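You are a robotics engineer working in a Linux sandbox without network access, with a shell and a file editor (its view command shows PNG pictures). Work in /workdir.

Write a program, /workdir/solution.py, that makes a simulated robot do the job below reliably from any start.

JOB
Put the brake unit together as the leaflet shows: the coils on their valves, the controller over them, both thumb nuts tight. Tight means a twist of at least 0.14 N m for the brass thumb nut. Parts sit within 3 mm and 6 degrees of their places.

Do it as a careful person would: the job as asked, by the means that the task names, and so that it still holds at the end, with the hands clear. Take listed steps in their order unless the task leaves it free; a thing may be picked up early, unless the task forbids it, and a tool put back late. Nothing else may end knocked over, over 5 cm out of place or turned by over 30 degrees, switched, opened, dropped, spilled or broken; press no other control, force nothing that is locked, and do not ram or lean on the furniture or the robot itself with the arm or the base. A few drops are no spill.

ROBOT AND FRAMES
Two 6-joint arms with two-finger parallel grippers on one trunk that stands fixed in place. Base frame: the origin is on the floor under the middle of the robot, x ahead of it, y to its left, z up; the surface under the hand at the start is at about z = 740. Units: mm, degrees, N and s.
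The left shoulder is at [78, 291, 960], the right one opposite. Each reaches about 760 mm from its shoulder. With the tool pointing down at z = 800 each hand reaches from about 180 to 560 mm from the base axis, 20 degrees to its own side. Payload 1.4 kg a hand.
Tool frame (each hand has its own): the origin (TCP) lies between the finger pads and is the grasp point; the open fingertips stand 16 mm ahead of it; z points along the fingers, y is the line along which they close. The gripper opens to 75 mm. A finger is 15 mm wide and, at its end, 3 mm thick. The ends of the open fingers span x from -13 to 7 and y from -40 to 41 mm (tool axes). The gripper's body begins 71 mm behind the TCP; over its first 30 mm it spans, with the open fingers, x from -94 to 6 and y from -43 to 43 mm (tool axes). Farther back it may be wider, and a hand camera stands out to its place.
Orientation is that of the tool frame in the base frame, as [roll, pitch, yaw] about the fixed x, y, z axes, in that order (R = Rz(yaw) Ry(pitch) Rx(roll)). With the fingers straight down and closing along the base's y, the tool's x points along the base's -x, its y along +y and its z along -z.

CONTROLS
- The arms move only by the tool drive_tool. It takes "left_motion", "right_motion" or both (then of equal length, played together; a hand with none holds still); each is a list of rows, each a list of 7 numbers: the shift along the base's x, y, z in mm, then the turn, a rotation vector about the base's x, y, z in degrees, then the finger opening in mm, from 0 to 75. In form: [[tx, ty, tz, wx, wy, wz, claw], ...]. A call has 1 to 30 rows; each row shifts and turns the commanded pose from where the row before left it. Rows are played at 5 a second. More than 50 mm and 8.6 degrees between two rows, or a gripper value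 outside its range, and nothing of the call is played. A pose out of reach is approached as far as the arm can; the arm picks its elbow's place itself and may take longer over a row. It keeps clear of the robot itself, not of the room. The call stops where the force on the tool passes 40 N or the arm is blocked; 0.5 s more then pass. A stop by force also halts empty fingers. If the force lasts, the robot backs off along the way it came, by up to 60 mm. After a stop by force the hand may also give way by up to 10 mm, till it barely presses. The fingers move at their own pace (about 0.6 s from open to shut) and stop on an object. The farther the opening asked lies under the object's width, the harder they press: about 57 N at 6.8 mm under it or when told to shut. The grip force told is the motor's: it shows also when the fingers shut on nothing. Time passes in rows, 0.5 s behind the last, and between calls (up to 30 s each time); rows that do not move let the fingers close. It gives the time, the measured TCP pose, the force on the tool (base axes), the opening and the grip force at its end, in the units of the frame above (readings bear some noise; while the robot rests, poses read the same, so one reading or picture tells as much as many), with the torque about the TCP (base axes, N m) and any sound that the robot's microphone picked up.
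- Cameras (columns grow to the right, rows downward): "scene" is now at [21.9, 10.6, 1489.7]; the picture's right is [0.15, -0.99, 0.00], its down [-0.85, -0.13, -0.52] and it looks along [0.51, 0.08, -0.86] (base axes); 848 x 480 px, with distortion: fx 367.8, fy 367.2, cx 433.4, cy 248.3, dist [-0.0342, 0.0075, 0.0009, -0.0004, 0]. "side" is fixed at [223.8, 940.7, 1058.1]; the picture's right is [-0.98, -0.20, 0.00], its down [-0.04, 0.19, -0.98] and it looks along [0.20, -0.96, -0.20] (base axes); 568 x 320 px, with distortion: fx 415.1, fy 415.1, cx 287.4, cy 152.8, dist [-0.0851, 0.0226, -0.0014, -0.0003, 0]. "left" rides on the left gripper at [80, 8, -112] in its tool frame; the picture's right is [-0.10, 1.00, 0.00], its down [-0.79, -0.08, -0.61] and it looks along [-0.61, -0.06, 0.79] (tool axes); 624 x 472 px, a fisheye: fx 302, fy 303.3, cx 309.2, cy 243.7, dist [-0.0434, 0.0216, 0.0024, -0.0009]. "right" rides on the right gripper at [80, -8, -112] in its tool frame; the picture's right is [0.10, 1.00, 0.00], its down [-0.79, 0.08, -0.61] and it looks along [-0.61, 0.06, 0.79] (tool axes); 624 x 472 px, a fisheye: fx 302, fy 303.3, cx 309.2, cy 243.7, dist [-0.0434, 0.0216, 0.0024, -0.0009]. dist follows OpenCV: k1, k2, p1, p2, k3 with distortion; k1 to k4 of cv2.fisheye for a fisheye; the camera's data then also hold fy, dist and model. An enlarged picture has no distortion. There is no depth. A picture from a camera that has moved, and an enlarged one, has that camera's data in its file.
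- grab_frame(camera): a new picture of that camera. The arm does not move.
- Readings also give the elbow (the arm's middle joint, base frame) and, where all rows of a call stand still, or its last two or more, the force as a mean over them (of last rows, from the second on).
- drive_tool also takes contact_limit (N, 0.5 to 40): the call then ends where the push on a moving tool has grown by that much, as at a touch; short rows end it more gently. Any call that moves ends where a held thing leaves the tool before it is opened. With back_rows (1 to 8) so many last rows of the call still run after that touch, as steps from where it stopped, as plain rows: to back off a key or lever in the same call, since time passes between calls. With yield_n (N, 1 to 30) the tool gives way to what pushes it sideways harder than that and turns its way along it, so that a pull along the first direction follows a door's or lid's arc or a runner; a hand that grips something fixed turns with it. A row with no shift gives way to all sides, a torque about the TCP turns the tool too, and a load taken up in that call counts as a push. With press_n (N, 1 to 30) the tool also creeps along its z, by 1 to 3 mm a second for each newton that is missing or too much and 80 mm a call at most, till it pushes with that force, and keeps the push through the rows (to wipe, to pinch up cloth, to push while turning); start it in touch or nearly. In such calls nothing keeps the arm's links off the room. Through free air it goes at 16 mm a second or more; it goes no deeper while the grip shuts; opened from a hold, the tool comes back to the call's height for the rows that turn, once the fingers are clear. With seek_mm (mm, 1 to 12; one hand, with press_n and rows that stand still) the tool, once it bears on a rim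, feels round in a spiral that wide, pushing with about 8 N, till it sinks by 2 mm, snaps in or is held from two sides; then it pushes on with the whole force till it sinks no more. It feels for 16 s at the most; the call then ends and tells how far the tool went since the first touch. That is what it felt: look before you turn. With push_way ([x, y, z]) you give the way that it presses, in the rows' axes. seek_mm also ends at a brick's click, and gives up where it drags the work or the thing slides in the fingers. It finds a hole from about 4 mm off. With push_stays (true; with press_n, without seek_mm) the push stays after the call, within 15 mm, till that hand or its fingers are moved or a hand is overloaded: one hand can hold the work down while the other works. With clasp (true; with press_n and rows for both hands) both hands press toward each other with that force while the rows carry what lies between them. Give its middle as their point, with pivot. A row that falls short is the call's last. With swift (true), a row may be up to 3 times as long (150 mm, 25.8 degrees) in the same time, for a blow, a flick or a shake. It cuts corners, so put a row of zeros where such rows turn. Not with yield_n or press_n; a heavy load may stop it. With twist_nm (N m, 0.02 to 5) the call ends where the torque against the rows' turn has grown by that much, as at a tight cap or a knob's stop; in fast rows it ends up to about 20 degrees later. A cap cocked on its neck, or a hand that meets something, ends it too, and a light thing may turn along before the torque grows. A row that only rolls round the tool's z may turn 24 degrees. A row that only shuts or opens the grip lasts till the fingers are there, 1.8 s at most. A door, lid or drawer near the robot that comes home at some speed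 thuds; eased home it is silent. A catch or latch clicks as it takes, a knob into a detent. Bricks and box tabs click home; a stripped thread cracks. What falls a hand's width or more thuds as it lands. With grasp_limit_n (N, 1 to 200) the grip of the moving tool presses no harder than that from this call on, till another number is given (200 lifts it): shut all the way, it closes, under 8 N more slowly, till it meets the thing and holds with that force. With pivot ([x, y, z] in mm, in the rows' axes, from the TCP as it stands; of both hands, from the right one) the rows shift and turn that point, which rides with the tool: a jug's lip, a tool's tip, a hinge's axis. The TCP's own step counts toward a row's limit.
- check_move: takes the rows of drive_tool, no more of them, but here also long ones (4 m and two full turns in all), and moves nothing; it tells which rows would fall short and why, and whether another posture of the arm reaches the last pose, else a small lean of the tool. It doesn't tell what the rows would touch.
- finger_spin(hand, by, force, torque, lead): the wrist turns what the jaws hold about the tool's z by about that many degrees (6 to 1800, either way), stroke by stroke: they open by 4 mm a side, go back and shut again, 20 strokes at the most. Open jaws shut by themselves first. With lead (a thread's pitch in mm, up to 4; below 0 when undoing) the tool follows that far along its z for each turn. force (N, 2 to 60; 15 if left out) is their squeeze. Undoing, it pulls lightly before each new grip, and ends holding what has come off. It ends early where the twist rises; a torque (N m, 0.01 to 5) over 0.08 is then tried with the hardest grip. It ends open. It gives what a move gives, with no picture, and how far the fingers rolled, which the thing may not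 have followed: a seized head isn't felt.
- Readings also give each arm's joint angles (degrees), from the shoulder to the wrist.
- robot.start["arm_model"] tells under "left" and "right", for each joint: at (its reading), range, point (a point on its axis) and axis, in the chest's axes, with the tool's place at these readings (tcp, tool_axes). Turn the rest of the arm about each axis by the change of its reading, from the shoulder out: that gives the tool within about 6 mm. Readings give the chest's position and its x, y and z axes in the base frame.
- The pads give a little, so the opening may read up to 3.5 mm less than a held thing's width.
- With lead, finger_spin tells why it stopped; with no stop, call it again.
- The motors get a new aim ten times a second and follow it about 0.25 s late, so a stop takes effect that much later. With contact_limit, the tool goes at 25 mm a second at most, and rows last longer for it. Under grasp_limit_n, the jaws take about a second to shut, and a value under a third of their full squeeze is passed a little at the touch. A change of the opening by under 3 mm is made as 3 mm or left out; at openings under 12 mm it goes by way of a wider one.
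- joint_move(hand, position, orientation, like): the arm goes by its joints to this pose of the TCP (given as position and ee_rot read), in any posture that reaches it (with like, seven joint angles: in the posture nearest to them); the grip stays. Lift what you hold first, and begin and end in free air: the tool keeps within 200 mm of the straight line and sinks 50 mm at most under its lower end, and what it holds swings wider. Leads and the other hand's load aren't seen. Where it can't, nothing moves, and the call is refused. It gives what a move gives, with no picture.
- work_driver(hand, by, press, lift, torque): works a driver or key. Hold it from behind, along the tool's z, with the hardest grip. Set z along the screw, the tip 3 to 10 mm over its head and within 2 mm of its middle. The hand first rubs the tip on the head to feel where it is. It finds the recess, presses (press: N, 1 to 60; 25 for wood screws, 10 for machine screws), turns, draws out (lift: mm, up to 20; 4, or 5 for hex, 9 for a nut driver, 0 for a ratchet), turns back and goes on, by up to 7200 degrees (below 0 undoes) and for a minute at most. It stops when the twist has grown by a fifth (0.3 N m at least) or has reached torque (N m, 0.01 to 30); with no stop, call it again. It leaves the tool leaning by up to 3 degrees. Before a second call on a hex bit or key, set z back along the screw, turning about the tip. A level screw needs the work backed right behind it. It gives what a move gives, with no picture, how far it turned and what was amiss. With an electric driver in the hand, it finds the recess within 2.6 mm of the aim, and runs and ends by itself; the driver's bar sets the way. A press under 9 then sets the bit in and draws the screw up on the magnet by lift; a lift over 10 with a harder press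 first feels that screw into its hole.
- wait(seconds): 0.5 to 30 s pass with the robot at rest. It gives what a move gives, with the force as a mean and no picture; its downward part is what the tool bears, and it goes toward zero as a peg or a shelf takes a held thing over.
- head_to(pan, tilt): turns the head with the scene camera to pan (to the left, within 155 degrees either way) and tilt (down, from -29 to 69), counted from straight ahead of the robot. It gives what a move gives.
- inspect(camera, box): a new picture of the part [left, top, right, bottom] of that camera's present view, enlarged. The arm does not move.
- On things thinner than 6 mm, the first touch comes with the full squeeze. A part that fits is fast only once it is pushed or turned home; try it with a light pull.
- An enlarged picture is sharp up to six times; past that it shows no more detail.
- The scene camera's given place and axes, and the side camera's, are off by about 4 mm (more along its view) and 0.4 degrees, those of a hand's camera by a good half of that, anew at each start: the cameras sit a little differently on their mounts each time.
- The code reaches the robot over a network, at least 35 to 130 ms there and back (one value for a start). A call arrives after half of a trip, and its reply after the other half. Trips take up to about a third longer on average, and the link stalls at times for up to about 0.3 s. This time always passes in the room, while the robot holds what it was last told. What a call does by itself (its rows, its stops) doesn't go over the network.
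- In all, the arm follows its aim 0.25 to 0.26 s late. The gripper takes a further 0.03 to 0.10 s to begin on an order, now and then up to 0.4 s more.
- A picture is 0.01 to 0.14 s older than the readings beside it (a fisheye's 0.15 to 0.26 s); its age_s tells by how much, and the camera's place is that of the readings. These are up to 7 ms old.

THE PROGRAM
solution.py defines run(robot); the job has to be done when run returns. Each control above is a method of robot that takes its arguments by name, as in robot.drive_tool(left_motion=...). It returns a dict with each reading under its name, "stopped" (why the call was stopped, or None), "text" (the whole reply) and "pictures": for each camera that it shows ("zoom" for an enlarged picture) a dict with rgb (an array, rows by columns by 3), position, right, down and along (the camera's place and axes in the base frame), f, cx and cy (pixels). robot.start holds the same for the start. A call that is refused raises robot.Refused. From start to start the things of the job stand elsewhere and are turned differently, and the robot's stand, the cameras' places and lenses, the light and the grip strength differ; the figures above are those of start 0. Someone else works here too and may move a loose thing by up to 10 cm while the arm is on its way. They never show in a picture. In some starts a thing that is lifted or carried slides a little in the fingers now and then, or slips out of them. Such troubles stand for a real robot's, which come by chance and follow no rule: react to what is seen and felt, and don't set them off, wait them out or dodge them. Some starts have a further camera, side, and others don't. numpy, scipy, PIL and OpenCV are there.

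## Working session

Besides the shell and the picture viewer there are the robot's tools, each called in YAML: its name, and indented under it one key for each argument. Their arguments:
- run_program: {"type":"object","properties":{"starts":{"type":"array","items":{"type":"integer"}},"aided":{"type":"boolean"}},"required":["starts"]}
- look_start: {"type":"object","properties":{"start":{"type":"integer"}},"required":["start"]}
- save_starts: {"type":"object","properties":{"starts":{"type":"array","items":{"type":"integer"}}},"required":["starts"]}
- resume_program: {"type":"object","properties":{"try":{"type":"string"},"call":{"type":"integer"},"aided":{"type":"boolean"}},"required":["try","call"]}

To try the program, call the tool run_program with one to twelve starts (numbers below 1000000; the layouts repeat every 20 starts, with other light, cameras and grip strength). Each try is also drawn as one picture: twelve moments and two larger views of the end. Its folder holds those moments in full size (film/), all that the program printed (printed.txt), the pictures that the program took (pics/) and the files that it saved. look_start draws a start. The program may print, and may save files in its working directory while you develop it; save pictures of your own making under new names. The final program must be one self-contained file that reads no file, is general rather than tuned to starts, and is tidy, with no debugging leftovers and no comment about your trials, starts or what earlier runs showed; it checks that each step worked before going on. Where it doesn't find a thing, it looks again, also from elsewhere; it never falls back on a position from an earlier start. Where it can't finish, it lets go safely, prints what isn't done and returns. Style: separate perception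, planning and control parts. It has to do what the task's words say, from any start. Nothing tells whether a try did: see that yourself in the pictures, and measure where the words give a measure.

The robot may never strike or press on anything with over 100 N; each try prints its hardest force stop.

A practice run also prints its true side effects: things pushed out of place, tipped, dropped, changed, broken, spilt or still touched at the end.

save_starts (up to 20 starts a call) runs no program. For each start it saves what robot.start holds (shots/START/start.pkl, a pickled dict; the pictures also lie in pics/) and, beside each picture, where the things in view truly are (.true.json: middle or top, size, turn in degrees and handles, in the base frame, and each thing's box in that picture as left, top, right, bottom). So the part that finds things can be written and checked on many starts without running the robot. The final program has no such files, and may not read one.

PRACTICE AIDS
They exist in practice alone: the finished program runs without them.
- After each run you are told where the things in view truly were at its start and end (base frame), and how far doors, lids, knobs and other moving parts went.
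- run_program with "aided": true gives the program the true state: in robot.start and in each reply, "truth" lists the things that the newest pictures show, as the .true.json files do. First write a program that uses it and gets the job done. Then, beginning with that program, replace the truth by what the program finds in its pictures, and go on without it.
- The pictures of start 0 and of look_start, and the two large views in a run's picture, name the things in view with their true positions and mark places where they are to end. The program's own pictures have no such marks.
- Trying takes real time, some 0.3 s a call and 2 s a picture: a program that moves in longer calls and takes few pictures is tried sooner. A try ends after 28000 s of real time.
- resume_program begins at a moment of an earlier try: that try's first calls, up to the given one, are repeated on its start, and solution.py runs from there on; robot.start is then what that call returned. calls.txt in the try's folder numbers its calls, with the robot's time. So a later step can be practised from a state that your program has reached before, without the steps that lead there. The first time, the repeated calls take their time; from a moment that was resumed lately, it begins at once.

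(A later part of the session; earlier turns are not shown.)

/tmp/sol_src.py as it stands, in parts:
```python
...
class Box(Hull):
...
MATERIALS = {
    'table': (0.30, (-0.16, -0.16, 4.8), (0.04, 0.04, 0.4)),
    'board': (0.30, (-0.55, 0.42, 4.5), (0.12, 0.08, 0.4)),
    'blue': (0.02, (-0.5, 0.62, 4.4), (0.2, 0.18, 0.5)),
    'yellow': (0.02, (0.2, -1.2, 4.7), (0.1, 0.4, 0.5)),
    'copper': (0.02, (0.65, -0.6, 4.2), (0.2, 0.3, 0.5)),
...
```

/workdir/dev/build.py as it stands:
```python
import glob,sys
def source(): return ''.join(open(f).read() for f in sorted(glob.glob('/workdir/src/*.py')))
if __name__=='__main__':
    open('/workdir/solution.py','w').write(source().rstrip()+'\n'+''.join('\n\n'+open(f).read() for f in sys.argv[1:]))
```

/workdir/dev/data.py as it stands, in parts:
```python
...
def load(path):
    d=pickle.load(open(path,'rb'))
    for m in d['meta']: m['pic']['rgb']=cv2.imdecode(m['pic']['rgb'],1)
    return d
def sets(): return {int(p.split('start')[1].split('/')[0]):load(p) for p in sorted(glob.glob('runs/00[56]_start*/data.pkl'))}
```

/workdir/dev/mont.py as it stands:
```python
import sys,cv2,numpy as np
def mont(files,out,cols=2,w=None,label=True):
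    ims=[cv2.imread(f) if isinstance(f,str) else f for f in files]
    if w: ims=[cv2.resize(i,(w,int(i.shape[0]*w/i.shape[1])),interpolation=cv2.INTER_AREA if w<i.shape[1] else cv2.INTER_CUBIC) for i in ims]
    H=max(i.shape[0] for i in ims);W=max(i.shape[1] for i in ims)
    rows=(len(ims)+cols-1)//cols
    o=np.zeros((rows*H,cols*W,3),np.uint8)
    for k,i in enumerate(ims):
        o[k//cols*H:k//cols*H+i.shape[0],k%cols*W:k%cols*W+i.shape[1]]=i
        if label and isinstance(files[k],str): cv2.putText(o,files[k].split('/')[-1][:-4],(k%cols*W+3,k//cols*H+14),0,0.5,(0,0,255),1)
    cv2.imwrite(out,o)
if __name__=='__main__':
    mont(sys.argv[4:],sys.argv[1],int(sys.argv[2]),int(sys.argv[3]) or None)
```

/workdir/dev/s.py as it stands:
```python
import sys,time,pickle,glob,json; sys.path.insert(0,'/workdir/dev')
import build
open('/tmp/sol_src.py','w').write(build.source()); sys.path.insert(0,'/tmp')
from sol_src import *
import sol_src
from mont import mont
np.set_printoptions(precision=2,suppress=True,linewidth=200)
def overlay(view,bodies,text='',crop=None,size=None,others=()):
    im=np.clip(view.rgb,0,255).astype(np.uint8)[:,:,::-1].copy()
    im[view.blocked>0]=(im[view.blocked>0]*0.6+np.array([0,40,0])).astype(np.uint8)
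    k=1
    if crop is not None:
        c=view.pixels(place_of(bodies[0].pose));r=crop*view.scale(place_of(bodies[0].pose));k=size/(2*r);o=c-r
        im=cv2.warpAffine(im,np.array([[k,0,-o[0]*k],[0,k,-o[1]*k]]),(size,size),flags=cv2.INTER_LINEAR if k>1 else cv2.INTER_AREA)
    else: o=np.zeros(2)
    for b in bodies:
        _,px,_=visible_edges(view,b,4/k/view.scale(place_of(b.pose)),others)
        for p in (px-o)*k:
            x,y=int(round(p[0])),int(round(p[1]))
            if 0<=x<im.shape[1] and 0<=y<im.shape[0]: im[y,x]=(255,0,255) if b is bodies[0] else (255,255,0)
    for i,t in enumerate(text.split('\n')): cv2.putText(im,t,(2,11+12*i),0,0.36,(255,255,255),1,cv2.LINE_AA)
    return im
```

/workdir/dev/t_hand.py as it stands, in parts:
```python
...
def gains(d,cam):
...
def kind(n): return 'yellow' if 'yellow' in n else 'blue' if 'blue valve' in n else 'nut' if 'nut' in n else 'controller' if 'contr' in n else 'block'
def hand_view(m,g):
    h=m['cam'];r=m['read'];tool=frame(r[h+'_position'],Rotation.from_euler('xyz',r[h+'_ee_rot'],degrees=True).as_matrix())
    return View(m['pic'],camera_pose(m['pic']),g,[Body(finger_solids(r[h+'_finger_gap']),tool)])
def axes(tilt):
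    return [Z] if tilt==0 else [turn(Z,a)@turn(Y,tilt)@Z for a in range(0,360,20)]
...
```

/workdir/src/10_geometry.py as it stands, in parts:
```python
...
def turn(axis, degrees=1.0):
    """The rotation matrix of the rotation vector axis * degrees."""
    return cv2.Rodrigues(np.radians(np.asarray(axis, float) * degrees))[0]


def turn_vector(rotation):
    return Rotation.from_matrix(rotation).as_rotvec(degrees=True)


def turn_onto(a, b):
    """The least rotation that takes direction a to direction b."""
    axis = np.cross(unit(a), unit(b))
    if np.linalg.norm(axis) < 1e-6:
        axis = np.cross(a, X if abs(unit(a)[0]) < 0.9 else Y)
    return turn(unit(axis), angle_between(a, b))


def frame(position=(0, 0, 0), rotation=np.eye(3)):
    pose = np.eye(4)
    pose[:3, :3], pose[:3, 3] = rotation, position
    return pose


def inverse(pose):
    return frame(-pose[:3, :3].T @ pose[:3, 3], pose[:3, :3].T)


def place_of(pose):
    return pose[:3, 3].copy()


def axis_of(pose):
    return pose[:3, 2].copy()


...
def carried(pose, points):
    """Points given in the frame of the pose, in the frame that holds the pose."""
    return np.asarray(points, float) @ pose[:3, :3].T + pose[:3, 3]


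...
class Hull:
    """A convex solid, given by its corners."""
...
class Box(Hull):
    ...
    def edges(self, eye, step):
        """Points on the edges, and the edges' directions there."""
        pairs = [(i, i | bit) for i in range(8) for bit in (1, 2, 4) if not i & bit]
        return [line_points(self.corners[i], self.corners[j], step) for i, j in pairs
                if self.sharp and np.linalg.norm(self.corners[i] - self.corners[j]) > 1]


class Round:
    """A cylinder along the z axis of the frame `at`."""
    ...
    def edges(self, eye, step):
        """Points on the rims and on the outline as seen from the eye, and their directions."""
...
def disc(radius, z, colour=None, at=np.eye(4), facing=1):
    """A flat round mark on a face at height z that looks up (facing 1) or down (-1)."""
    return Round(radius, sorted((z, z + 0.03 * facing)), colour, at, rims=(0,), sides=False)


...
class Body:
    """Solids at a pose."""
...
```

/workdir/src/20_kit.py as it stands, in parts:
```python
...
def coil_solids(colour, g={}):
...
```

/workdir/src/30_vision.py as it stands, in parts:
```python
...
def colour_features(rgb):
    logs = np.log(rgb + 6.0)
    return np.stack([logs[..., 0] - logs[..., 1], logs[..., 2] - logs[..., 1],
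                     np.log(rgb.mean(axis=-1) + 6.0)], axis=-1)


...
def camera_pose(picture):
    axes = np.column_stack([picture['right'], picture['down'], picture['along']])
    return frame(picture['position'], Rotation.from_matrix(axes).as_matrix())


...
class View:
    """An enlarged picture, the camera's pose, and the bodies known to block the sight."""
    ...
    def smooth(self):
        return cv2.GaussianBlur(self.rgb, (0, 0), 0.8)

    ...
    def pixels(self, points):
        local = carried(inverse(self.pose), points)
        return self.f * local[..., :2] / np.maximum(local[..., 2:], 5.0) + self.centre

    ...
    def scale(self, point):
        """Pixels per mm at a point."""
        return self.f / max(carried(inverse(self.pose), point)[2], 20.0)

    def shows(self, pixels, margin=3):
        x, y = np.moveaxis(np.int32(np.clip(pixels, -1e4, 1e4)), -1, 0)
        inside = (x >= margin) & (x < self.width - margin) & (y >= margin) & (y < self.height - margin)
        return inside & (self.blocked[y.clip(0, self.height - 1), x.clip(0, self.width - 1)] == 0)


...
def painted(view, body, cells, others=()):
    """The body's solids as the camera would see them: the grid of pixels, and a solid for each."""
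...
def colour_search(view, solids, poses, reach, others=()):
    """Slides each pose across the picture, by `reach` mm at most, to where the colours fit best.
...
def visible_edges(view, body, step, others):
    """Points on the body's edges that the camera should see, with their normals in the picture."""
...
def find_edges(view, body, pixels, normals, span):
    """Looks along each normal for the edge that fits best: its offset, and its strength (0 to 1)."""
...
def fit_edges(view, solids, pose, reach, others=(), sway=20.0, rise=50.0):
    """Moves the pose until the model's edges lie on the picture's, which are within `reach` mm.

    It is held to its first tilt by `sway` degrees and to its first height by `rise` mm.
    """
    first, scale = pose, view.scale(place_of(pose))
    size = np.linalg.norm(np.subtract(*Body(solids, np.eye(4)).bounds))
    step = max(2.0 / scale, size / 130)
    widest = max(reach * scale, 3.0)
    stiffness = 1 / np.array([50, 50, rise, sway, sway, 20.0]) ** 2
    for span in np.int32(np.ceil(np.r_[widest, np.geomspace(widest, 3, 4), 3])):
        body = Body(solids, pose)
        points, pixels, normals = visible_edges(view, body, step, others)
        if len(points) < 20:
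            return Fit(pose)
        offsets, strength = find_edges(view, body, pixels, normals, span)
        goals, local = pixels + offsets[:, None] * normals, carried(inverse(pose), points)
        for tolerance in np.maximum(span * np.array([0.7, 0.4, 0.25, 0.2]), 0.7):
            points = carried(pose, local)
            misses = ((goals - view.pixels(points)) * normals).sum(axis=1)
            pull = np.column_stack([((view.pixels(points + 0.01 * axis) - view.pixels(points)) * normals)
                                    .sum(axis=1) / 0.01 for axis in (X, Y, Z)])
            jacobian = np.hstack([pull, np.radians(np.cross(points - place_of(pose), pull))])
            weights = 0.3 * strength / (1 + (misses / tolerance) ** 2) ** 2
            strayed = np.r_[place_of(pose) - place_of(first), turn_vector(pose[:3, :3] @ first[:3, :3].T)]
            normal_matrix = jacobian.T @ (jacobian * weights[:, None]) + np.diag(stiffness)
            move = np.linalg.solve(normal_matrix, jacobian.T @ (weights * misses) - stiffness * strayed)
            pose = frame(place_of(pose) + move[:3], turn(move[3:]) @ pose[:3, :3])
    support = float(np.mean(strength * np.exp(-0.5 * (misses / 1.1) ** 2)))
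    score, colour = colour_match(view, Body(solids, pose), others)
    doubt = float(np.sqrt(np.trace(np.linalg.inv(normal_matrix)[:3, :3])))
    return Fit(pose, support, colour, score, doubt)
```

View /workdir/view/a.png

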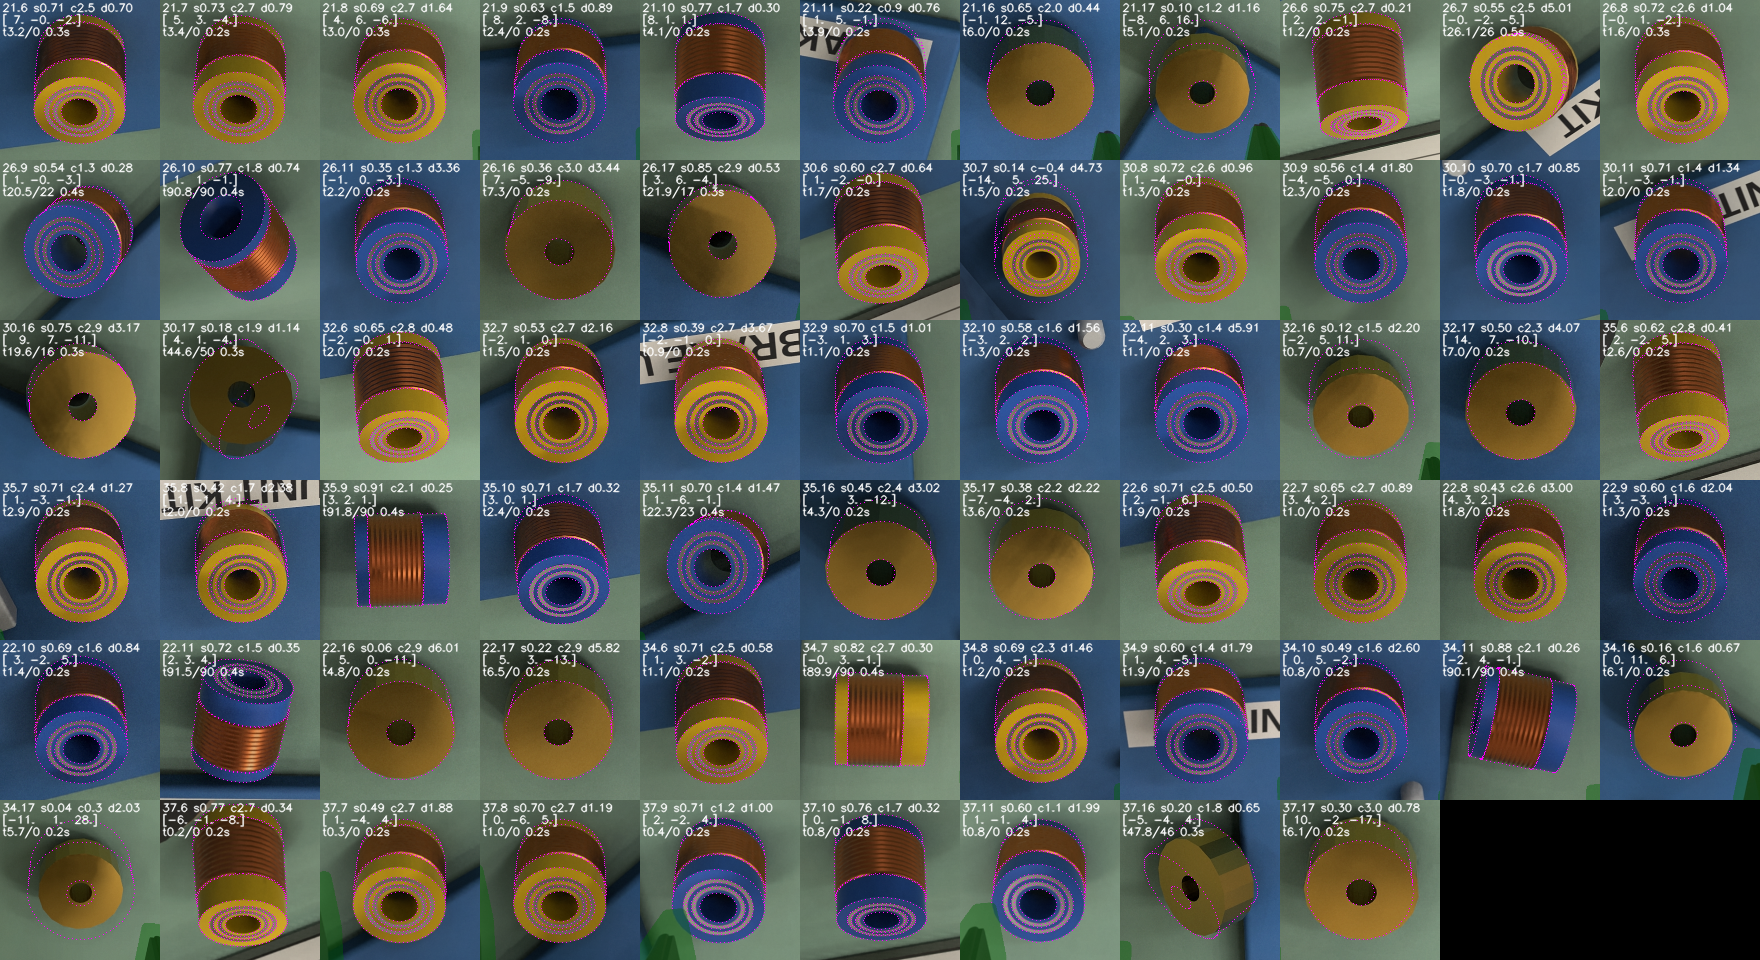

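```bash
cd /workdir; python3 - <<'E'
s=open('src/30_vision.py').read()
s=s.replace("""            jacobian = np.hstack([pull, np.radians(np.cross(points - place_of(pose), pull))])
""","""            twist = np.radians(np.cross(points - place_of(pose), pull))
            if is_round:
                twist -= np.outer(twist @ axis_of(pose), axis_of(pose))
            jacobian = np.hstack([pull, twist])
""")
s=s.replace("""    stiffness = 1 /""","""    is_round = all(isinstance(solid, Round) for solid in solids)
    stiffness = 1 /""")
s=s.replace("""            pose = frame(place_of(pose) + move[:3], turn(move[3:]) @ pose[:3, :3])
""","""            if is_round:
                move[3:] -= (move[3:] @ axis_of(pose)) * axis_of(pose)
            pose = frame(place_of(pose) + move[:3], turn(move[3:]) @ pose[:3, :3])
""")
open('src/30_vision.py','w').write(s)
E
time python3 dev/t_hand.py; python3 - <<'E'
import pickle,numpy as np
F=pickle.load(open('dev/fits.pkl','rb'))
for k in('yellow','blue','nut'): print(k,np.round(sorted(f['support'] for f in F if f['k']==k),2))
E
```

```text
yellow [0.69 0.69 0.69 0.7  0.7  0.7  0.7  0.71 0.71 0.71 0.71 0.72 0.72 0.72
 0.72 0.73 0.73 0.73 0.73 0.73 0.74 0.75 0.76 0.89]
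blue [0.68 0.69 0.69 0.69 0.69 0.69 0.69 0.7  0.7  0.7  0.7  0.7  0.71 0.71
 0.71 0.71 0.71 0.71 0.71 0.75 0.76 0.77 0.87 0.89]
nut [0.17 0.23 0.49 0.51 0.52 0.52 0.56 0.56 0.58 0.64 0.66 0.72 0.77 0.77
 0.82 0.85]
real	0m37.412s
user	0m35.668s
sys	0m1.735s
```

View /workdir/view/b.png

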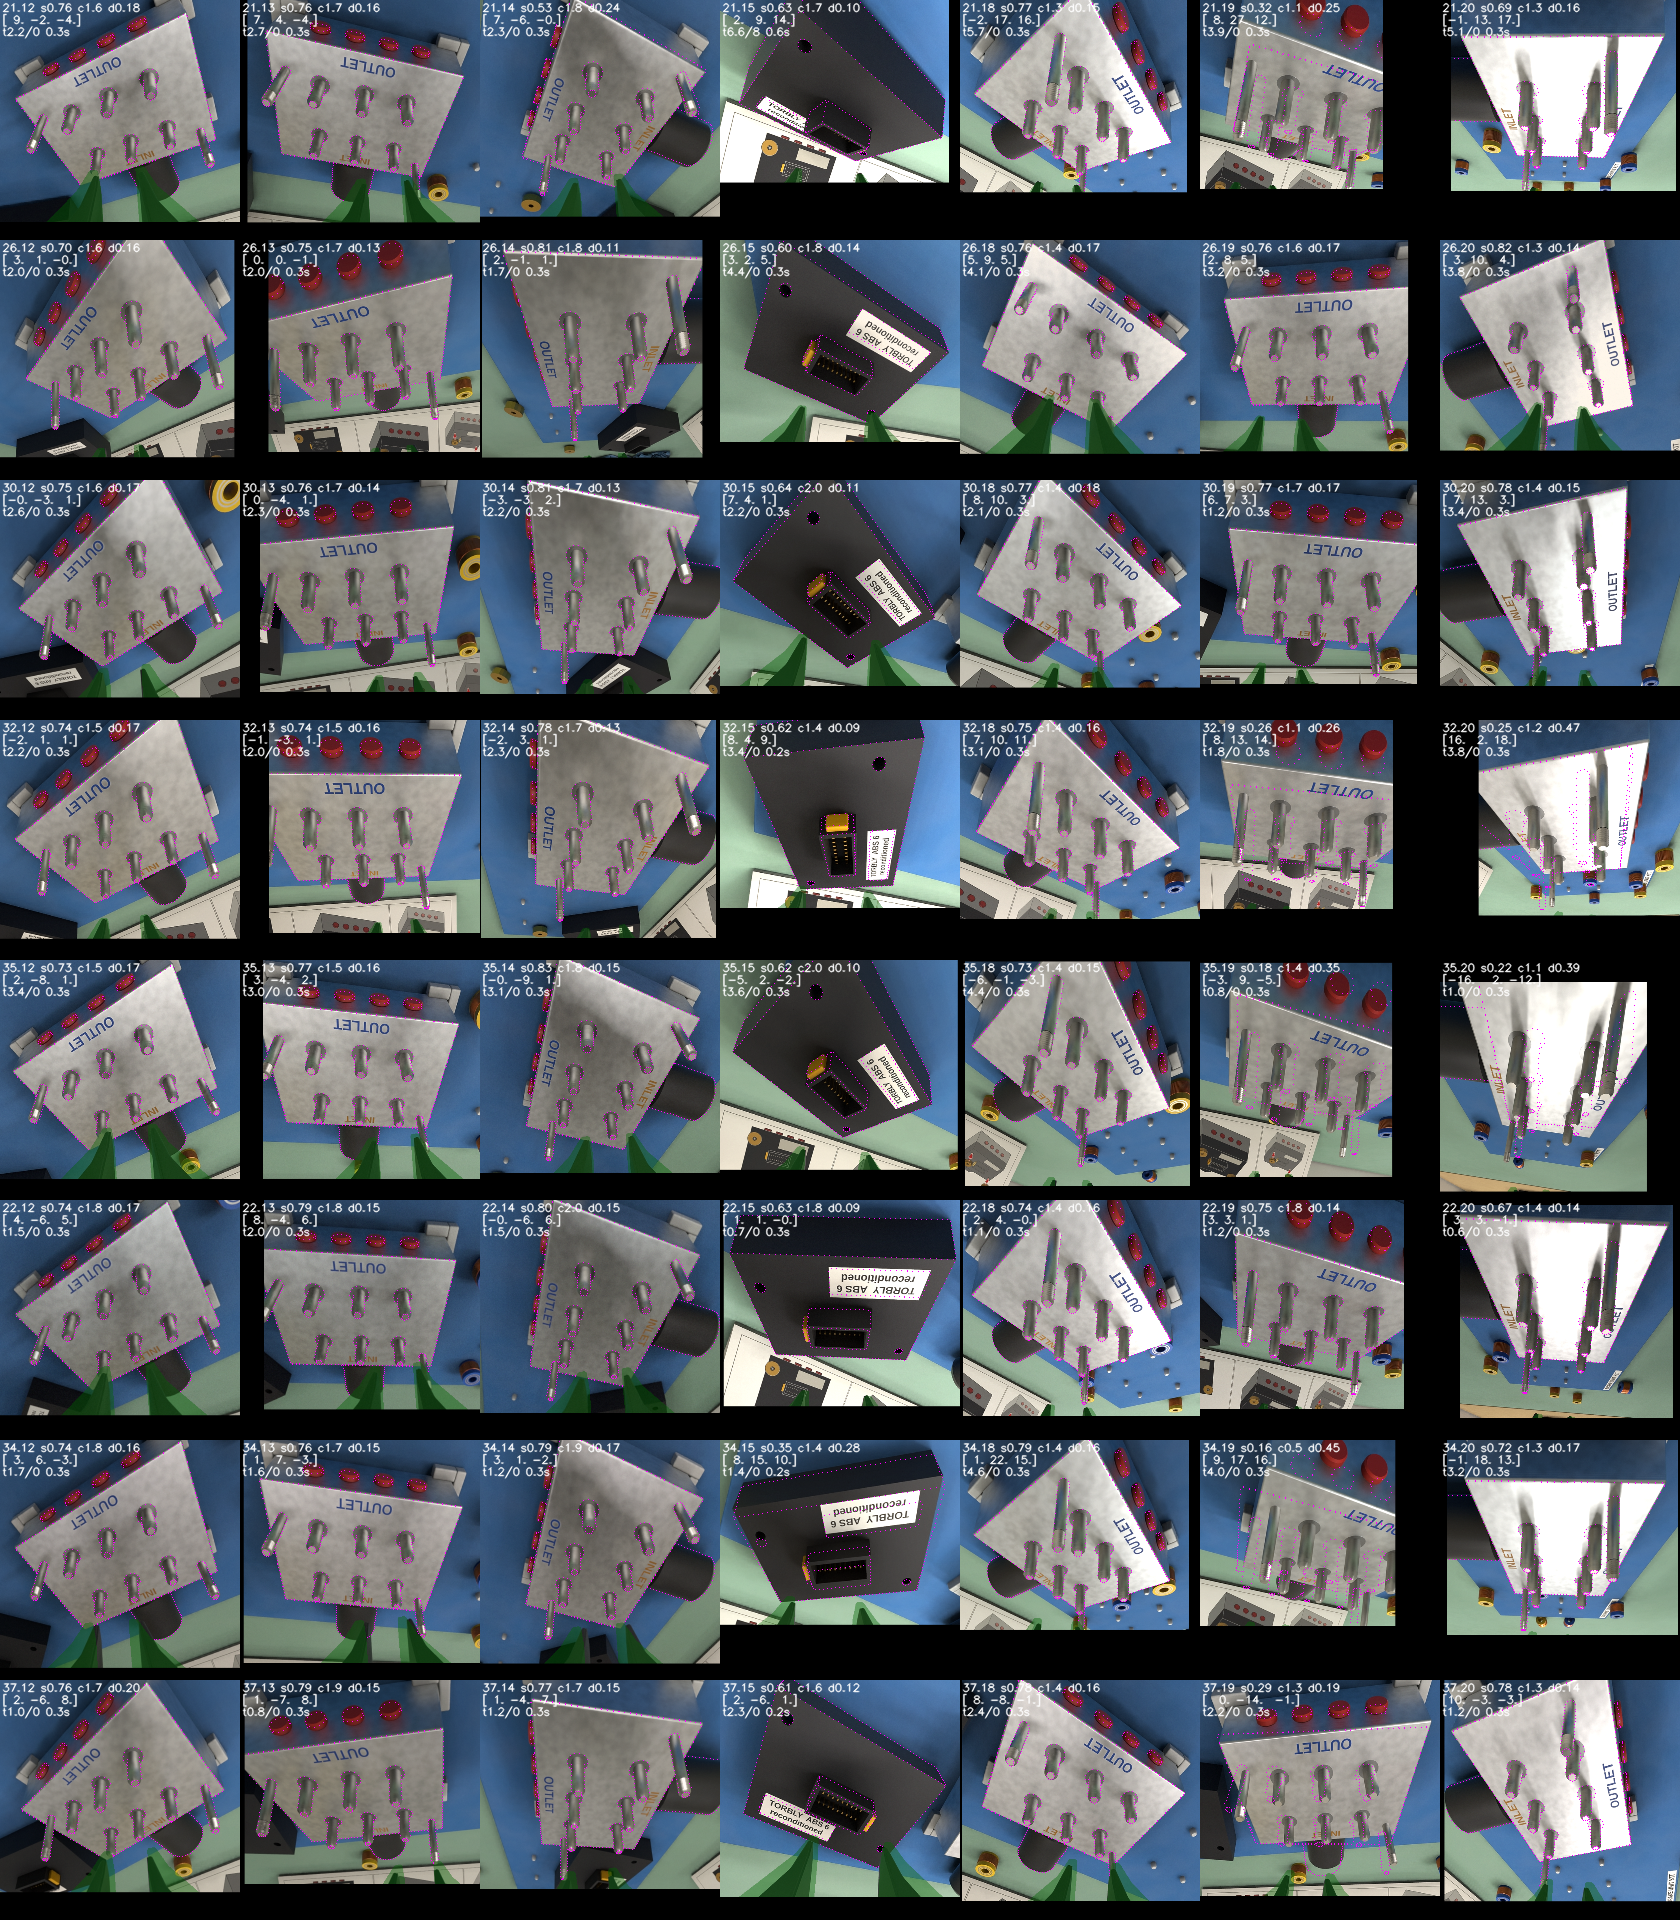

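```bash
cd /workdir
cat > dev/calib.py <<'E'
from s import *; from data import sets; from t_hand import hand_view
import re,inspect
def params(fn):
    g={}
    class Rec(dict):
        def get(s,k,v): g.setdefault(k,v); return v
    fn(Rec(a=1));return g
def allpts(sol,eye,step): return np.vstack([p[0] for s_ in sol for p in s_.edges(eye,step)])
def calibrate(fn,items,fixed,its=4,reach=1.0,g=None):
    g=dict(params(fn),**(g or {}));names=[k for k in g if k not in fixed]
    for it in range(its):
        H=np.eye(len(names))*0.5;b=np.zeros(len(names));sup=[]
        sol=fn(g);pert=[fn(dict(g,**{k:g[k]+1e-4})) for k in names]
        for item in items:
            v,pose,oth=item[0],item[1],(item[2] if len(item)>2 else ())
            f=fit_edges(v,sol,pose,reach,oth);item[1]=pose=f.pose;sup.append(f.support)
            body=Body(sol,pose);sc=v.scale(place_of(pose));step=3/sc*1.0137
            pts,px,n=visible_edges(v,body,step,oth)
            off,st=find_edges(v,body,px,n,int(max(3,sc*(1.5 if it<2 else 0.7))))
            eye=carried(inverse(pose),v.eye);A=allpts(sol,eye,step)
            from scipy.spatial import cKDTree
            idx=cKDTree(carried(pose,A)).query(pts)[1]
            pull=np.column_stack([((v.pixels(pts+.01*a)-px)*n).sum(1)/.01 for a in(X,Y,Z)])
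            Jp=np.hstack([pull,np.radians(np.cross(pts-place_of(pose),pull))])
            cols=[]
            for p in pert:
                B=allpts(p,eye,step)
                cols.append((((B-A)[idx]@pose[:3,:3].T)*pull).sum(1)/1e-4 if len(B)==len(A) else np.zeros(len(idx)))
            Jg=np.column_stack(cols);w=st/(1+(off/(sc*(0.8 if it<2 else 0.3)))**2)**2
            Hpp=Jp.T@(Jp*w[:,None])+np.eye(6)*1e-2;Hpg=Jp.T@(Jg*w[:,None])
            H+=Jg.T@(Jg*w[:,None])-Hpg.T@np.linalg.solve(Hpp,Hpg);b+=Jg.T@(w*off)-Hpg.T@np.linalg.solve(Hpp,Jp.T@(w*off))
        d=np.linalg.solve(H,b)
        for k,x in zip(names,d): g[k]=g[k]+x
    print('support',np.mean(sup).round(3),{k:round(float(x),2) for k,x in g.items()})
    return g
if __name__=='__main__':
    S=sets();F=pickle.load(open('dev/fits.pkl','rb'))
    def items(ks,th): return [[hand_view(S[f['s']]['meta'][f['i']],f['g']),f['pose']] for f in F if f['k'] in ks and f['support']>th]
    calibrate(block_solids,items(['block'],0.68),['vy'],6)
    calibrate(lambda g:coil_solids('yellow',g),items(['yellow'],0.6),['bot'],7)
    calibrate(lambda g:coil_solids('blue',g),items(['blue'],0.6),['bot'],7)
    calibrate(nut_solids,items(['nut'],0.45),['r'],6)
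    calibrate(controller_solids,items(['controller'],0.55),[],12)
E
time python3 dev/calib.py
```

```text
support 0.856 {'hx': 45.4, 'hy': 61.48, 'mr': 20.61, 'ml': 95.85, 'mz': -22.5, 'pr': 6.44, 'px': -49.18, 'py': 21.98, 'pz': -16.9, 'vx': 19.99, 'vy': 30.0, 'dr': 6.46, 'dz': 0.04, 'vr': 3.99, 'vs': 22.49, 'tr': 2.2, 'vh': 24.99, 'sx0': 32.92, 'sy0': 51.91, 'sr': 2.9, 'st': 1.99, 'sh': 40.89, 'sx1': -24.97, 'sy1': -52.04}
support 0.862 {'r': 11.0, 'a': -7.88, 'b': 4.6, 'bot': -11.0, 'w': 11.19, 'r1': 8.32, 'r2': 7.3, 'r3': 6.33, 'r4': 5.31, 'h': 4.41, 'hb': 5.5}
support 0.894 {'r': 11.01, 'a': -7.96, 'b': 5.03, 'bot': -11.0, 'w': 11.03, 'r1': 8.34, 'r2': 7.33, 'r3': 6.34, 'r4': 5.33, 'h': 4.43, 'hb': 5.66}
support 0.891 {'t': 5.25, 'r': 12.85, 'h': 3.44}
support 0.842 {'hx': 46.01, 'h': 31.98, 'cx0': -12.04, 'cx1': 8.94, 'cy0': -22.04, 'cy1': 22.07, 'ch': 17.01, 'lx0': -40.03, 'lx1': -22.88, 'ly0': -7.02, 'ly1': 51.07, 'kx0': -6.96, 'kx1': 6.85, 'ky': -25.85, 'kz0': 3.47, 'kz1': 14.54, 'hr': 3.48, 'sx0': 33.01, 'sy0': 52.01, 'sx1': -24.99, 'sy1': -51.98}
real	1m44.001s
user	1m43.266s
sys	0m1.701s
```

```bash
cd /workdir; cat > src/20_kit.py <<'E'
# =============================================================================
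# Shapes of the kit and of the hands
# =============================================================================

# The block's frame lies in the middle of its top face, with x toward its motor.
# As the leaflet shows, the yellow coils go on the row by the motor.
BLOCK_HEIGHT, BOARD_THICKNESS = 46.0, 8.0
VALVE_HEIGHT, STUD_HEIGHT = 25.0, 41.0
VALVES = {'yellow': [(20, y) for y in (0, -30, 30)], 'blue': [(-20, y) for y in (0, -30, 30)]}
STUDS = [(33, 52), (-25, -52)]
PEGS = [(x, y) for x in (53, -7) for y in (130, 180, 230)] + [(-64, -158), (-64, -218)]
COIL_HEIGHT, NUT_HEIGHT, CONTROLLER_HEIGHT, CONNECTOR_HEIGHT = 22.0, 14.0, 32.0, 17.0


def stud_solids(x, y):
    at = frame((x, y, 0))
    return [Round(2.9, (0, STUD_HEIGHT - 1), None, at, rims=(0,)),
            Round(2.0, (STUD_HEIGHT - 1, STUD_HEIGHT), None, at, rims=(1,), sides=False)]


def block_solids():
    forward = turn(Y, 90)
    solids = [Box((-45.4, 45.4), (-61.5, 61.5), (-0.4, 0), 'grey'),
              Box((-45.4, 45.4), (-61.5, 61.5), (-BLOCK_HEIGHT, -0.5), sharp=False),
              Round(20.6, (48, 96), 'black', frame((0, 0, -22.5), forward), rims=(1,))]
    solids += [Round(6.45, (-49.2, -45), 'red', frame((0, y, -17), forward)) for y in (-33, -11, 11, 33)]
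    for x, y in VALVES['yellow'] + VALVES['blue']:
        at = frame((x, y, 0))
        solids += [disc(6.5, 0, None, at), Round(4, (0, 22.5), None, at, rims=()),
                   Round(2.2, (22.5, VALVE_HEIGHT), None, at, rims=(1,), sides=False)]
    return solids + [solid for x, y in STUDS for solid in stud_solids(x, y)]


def board_solids():
    top = -BLOCK_HEIGHT
    solids = [Box((-99, 121), (-280, 280), (top - BOARD_THICKNESS, top), 'board')]
    solids += [Round(3.5, (top, top + 9), 'grey', frame((x, y, 0))) for x, y in PEGS]
    for side in (-1, 1):
        solids += [Box((-53, -30), (side * 46, side * 69), (top, top + 9), 'grey'),
                   Box((33, 53), (side * 62, side * 69), (top, top + 9), 'grey')]
    return solids


def coil_solids(colour):
    """The frame lies in the middle; z points to the thick flange with the rings."""
    top = COIL_HEIGHT / 2
    rings = [disc(radius, top + 0.03 * i, material) for i, (radius, material) in enumerate(
        [(8.33, 'ring'), (7.33, colour), (6.33, 'ring'), (5.33, colour), (4.42, None)])]
    return [Round(11, (5, top), colour), Round(11, (-top, -8), colour), Round(11.15, (-8, 5), 'copper'),
            disc(5.6, -top, facing=-1)] + rings


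def nut_solids():
    """The frame lies in the middle; the collar is underneath."""
    top, waist = NUT_HEIGHT / 2, -3.5
    return [Round(12.85, (top - 0.05, top), 'brass', rims=(1,), sides=False),
            Round(12.85, (waist + 0.05, top - 0.05), 'brass side', rims=()),
            Round(12.85, (waist, waist + 0.05), 'brass', rims=(0,), sides=False),
            Round(8, (-top, waist), 'brass', rims=(0,)),
            disc(3.45, top), disc(3.45, -top, facing=-1)]


def controller_solids():
    """The frame lies in the middle of the lid; once fitted, its axes are the block's."""
    top = CONNECTOR_HEIGHT
    return [Box((-46, 46), (-62, 62), (-CONTROLLER_HEIGHT, 0), 'black'),
            Box((-12, 12), (-22, 22), (0, top), 'black'),
            Box((-9, 9), (-19, 19), (top, top + 0.05), 'black'),
            Box((-40, -23), (-7, 51), (0, 0.05), 'white'),
            Box((-7, 7), (-26, -21), (3.5, 14.5), 'latch')
            ] + [disc(3.5, 0, None, frame((x, y, 0))) for x, y in STUDS]


BLOCK, BOARD = block_solids(), board_solids()
SHAPES = {'yellow': coil_solids('yellow'), 'blue': coil_solids('blue'),
          'nut': nut_solids(), 'controller': controller_solids()}
COILS = ('yellow', 'blue')

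# A finger in the tool frame, as (x, thickness, z) outward from its inner face.
FINGER_TIP = 16.0
FINGER = [[(6, 3, FINGER_TIP), (-6, 3, FINGER_TIP), (6, 8, -3), (-25, 7, -3)],
          [(6, 8, -3), (-25, 7, -3), (6, 30, -48), (-70, 20, -48)],
          [(6, 31, -48), (-95, 20, -48), (6, 31, -72), (-95, 20, -72)]]


def finger_solids(opening):
    return [Hull([(x, side * (opening / 2 + y), z) for x, thickness, z in piece for y in (0, thickness)])
            for side in (-1, 1) for piece in FINGER]


E
cat > dev/colours.py <<'E'
from s import *; from data import sets; from t_hand import *
def collect(v,body,acc,others=(),wt=300):
    grid,num=painted(v,body,1.0 if v.scale(place_of(body.pose))<3 else 2.0,others)
    cols=np.array([s_.colour or '' for s_ in body.solids]+[''])[num]
    sh=v.shows(grid)
    for c in set(cols.ravel())-{''}:
        m=(cols==c)&sh
        if c!='ring': m=cv2.erode(m.astype(np.uint8),np.ones((3,3)))>0
        if m.sum()<10: continue
        x,y=np.int32(grid[m]+.5).T;f=colour_features(v.smooth[y,x])
        acc.setdefault(c,[]).append(f[np.random.randint(len(f),size=wt)])
def report(acc):
    for c in MATERIALS:
        f=np.vstack(acc[c]);m=np.median(f,0);C=np.cov(f.T)
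        for _ in range(20):
            d=((f-m)@np.linalg.inv(C)*(f-m)).sum(1);w=9/(6+d);m=(w[:,None]*f).sum(0)/w.sum();C=((f-m)*w[:,None]).T@(f-m)/len(f)
        C=C*1.3+np.diag([.02,.02,.1])**2;L=np.linalg.cholesky(C)
        print("    %r: (%.2f, (%.2f, %.2f, %.2f), (%.3f, %.3f, %.3f, %.3f, %.3f, %.3f)),"%(c,MATERIALS[c][0],*m,*L[np.tril_indices(3)]))
if __name__=='__main__':
  acc={}
  for s,d in sets().items():
    G={c:gains(d,c) for c in('left','right','scene')}
    blk=[t for t in d['things'] if 'block' in t['name']][0];B=frame(np.array(blk['centre'])+[-28,0,3])
    def poses(t,k):
        if k=='block': return BLOCK,[B],4
        if k=='controller': return SHAPES[k],[frame(np.array(t['centre'])+[0,0,7.5],turn(Z,t['yaw']+90)@turn_onto(Z,a)) for a in axes(t['tilt'])],4
        return SHAPES[k],[frame(t['centre'],turn_onto(Z,a)) for a in axes(t['tilt'])],1.5
    for i,m in enumerate(d['meta']):
        if m['tag'] in('scene','all'): continue
        if m['cam']=='scene':
            v=View(m['pic'],camera_pose(m['pic']),G['scene']);ts=[t for t in d['things'] if any(n in t['name'] for n in('coil','nut','block','contr')) and v.shows(v.pixels(t['centre']),30)]
        else:
            v=hand_view(m,G[m['cam']]);ts=[blk] if m['tag']=='block' else [t for t in d['things'] if t['centre']==m['target']][:1]
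        for t in ts:
            k=kind(t['name']);sol,P,reach=poses(t,k)
            f=max((fit_edges(v,sol,p,reach) for _,p in colour_search(v,sol,P,18)[:3]),key=lambda f:f.support)
            if m['cam']=='scene' and k=='block':print(s,i,k,round(f.support,2),place_of(f.pose)-place_of(P[0]),turn_vector(f.pose[:3,:3]))
            if f.support<0.55: print('skip',s,i,k,round(f.support,2));continue
            collect(v,Body(sol,f.pose),acc)
            if k=='block':
                oth=[Body(BLOCK,f.pose)]
                collect(v,Body([Box((-90,110),(-110,110),(-50,-46),'board')],f.pose),acc,oth)
        a=colour_features(v.smooth[::4,::4].reshape(-1,3));k=np.linalg.norm(a[:,:2]+0.16,axis=1)<0.13
        if k.mean()>0.15: acc.setdefault('table',[]).append(a[k][np.random.randint(k.sum(),size=300)])
  report(acc)
E
time python3 dev/colours.py
```

```text
21 4 block 0.9 [-2.54  5.26  1.14] [ 0.52 -0.57 -0.08]
skip 21 19 block 0.17
26 5 block 0.91 [ 4.35 -0.22  3.26] [ 0.22 -0.31  0.16]
30 5 block 0.9 [-3.35 -3.65 -6.07] [-0.33  0.23  0.03]
32 4 block 0.88 [ 1.82  2.48 -6.24] [-0.33 -0.34 -0.05]
skip 32 19 block 0.24
skip 32 20 block 0.26
35 4 block 0.91 [2.96 1.62 1.07] [ 0.19 -0.37  0.21]
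skip 35 19 block 0.22
skip 35 20 block 0.25
22 4 block 0.9 [ 0.17 -1.09 -3.24] [-0.14 -0.2  -0.1 ]
34 4 block 0.91 [ 2.22 -8.42 -2.09] [ 0.09 -0.45 -0.45]
skip 34 15 controller 0.35
skip 34 18 block 0.28
skip 34 19 block 0.13
37 5 block 0.91 [ 7.26 -0.51 -2.03] [-0.02 -0.51 -0.06]
skip 37 19 block 0.29
    'table': (0.30, (-0.16, -0.16, 4.79), (0.023, 0.002, 0.023, 0.005, 0.012, 0.188)),
    'board': (0.30, (-0.41, 0.33, 4.47), (0.044, -0.017, 0.028, -0.020, 0.007, 0.238)),
    'blue': (0.02, (-0.43, 0.53, 4.40), (0.116, -0.061, 0.048, 0.147, 0.024, 0.255)),
    'yellow': (0.02, (0.19, -1.19, 4.64), (0.041, -0.165, 0.232, 0.039, 0.094, 0.332)),
    'copper': (0.02, (0.45, -0.55, 3.86), (0.094, -0.117, 0.197, 0.110, -0.059, 0.226)),
    'brass': (0.02, (0.25, -0.84, 4.54), (0.041, -0.036, 0.064, -0.022, 0.164, 0.230)),
    'brass side': (0.02, (-0.02, -0.60, 4.05), (0.133, -0.236, 0.143, 0.140, 0.032, 0.178)),
    'latch': (0.01, (0.29, -1.29, 4.54), (0.039, -0.247, 0.240, -0.136, 0.160, 0.402)),
    'red': (0.01, (0.97, -0.01, 4.12), (0.203, -0.042, 0.116, -0.044, -0.140, 0.236)),
    'black': (0.08, (0.03, -0.05, 3.95), (0.044, -0.023, 0.040, 0.055, -0.020, 0.233)),
    'grey': (0.08, (0.02, -0.05, 5.08), (0.023, -0.007, 0.029, -0.040, 0.094, 0.219)),
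    'white': (0.04, (0.03, -0.07, 5.25), (0.024, -0.004, 0.024, -0.024, 0.052, 0.320)),
    'ring': (0.02, (0.05, -0.18, 4.83), (0.103, -0.306, 0.112, 0.034, -0.047, 0.214)),
real	1m17.444s
user	1m44.195s
sys	0m4.665s
```

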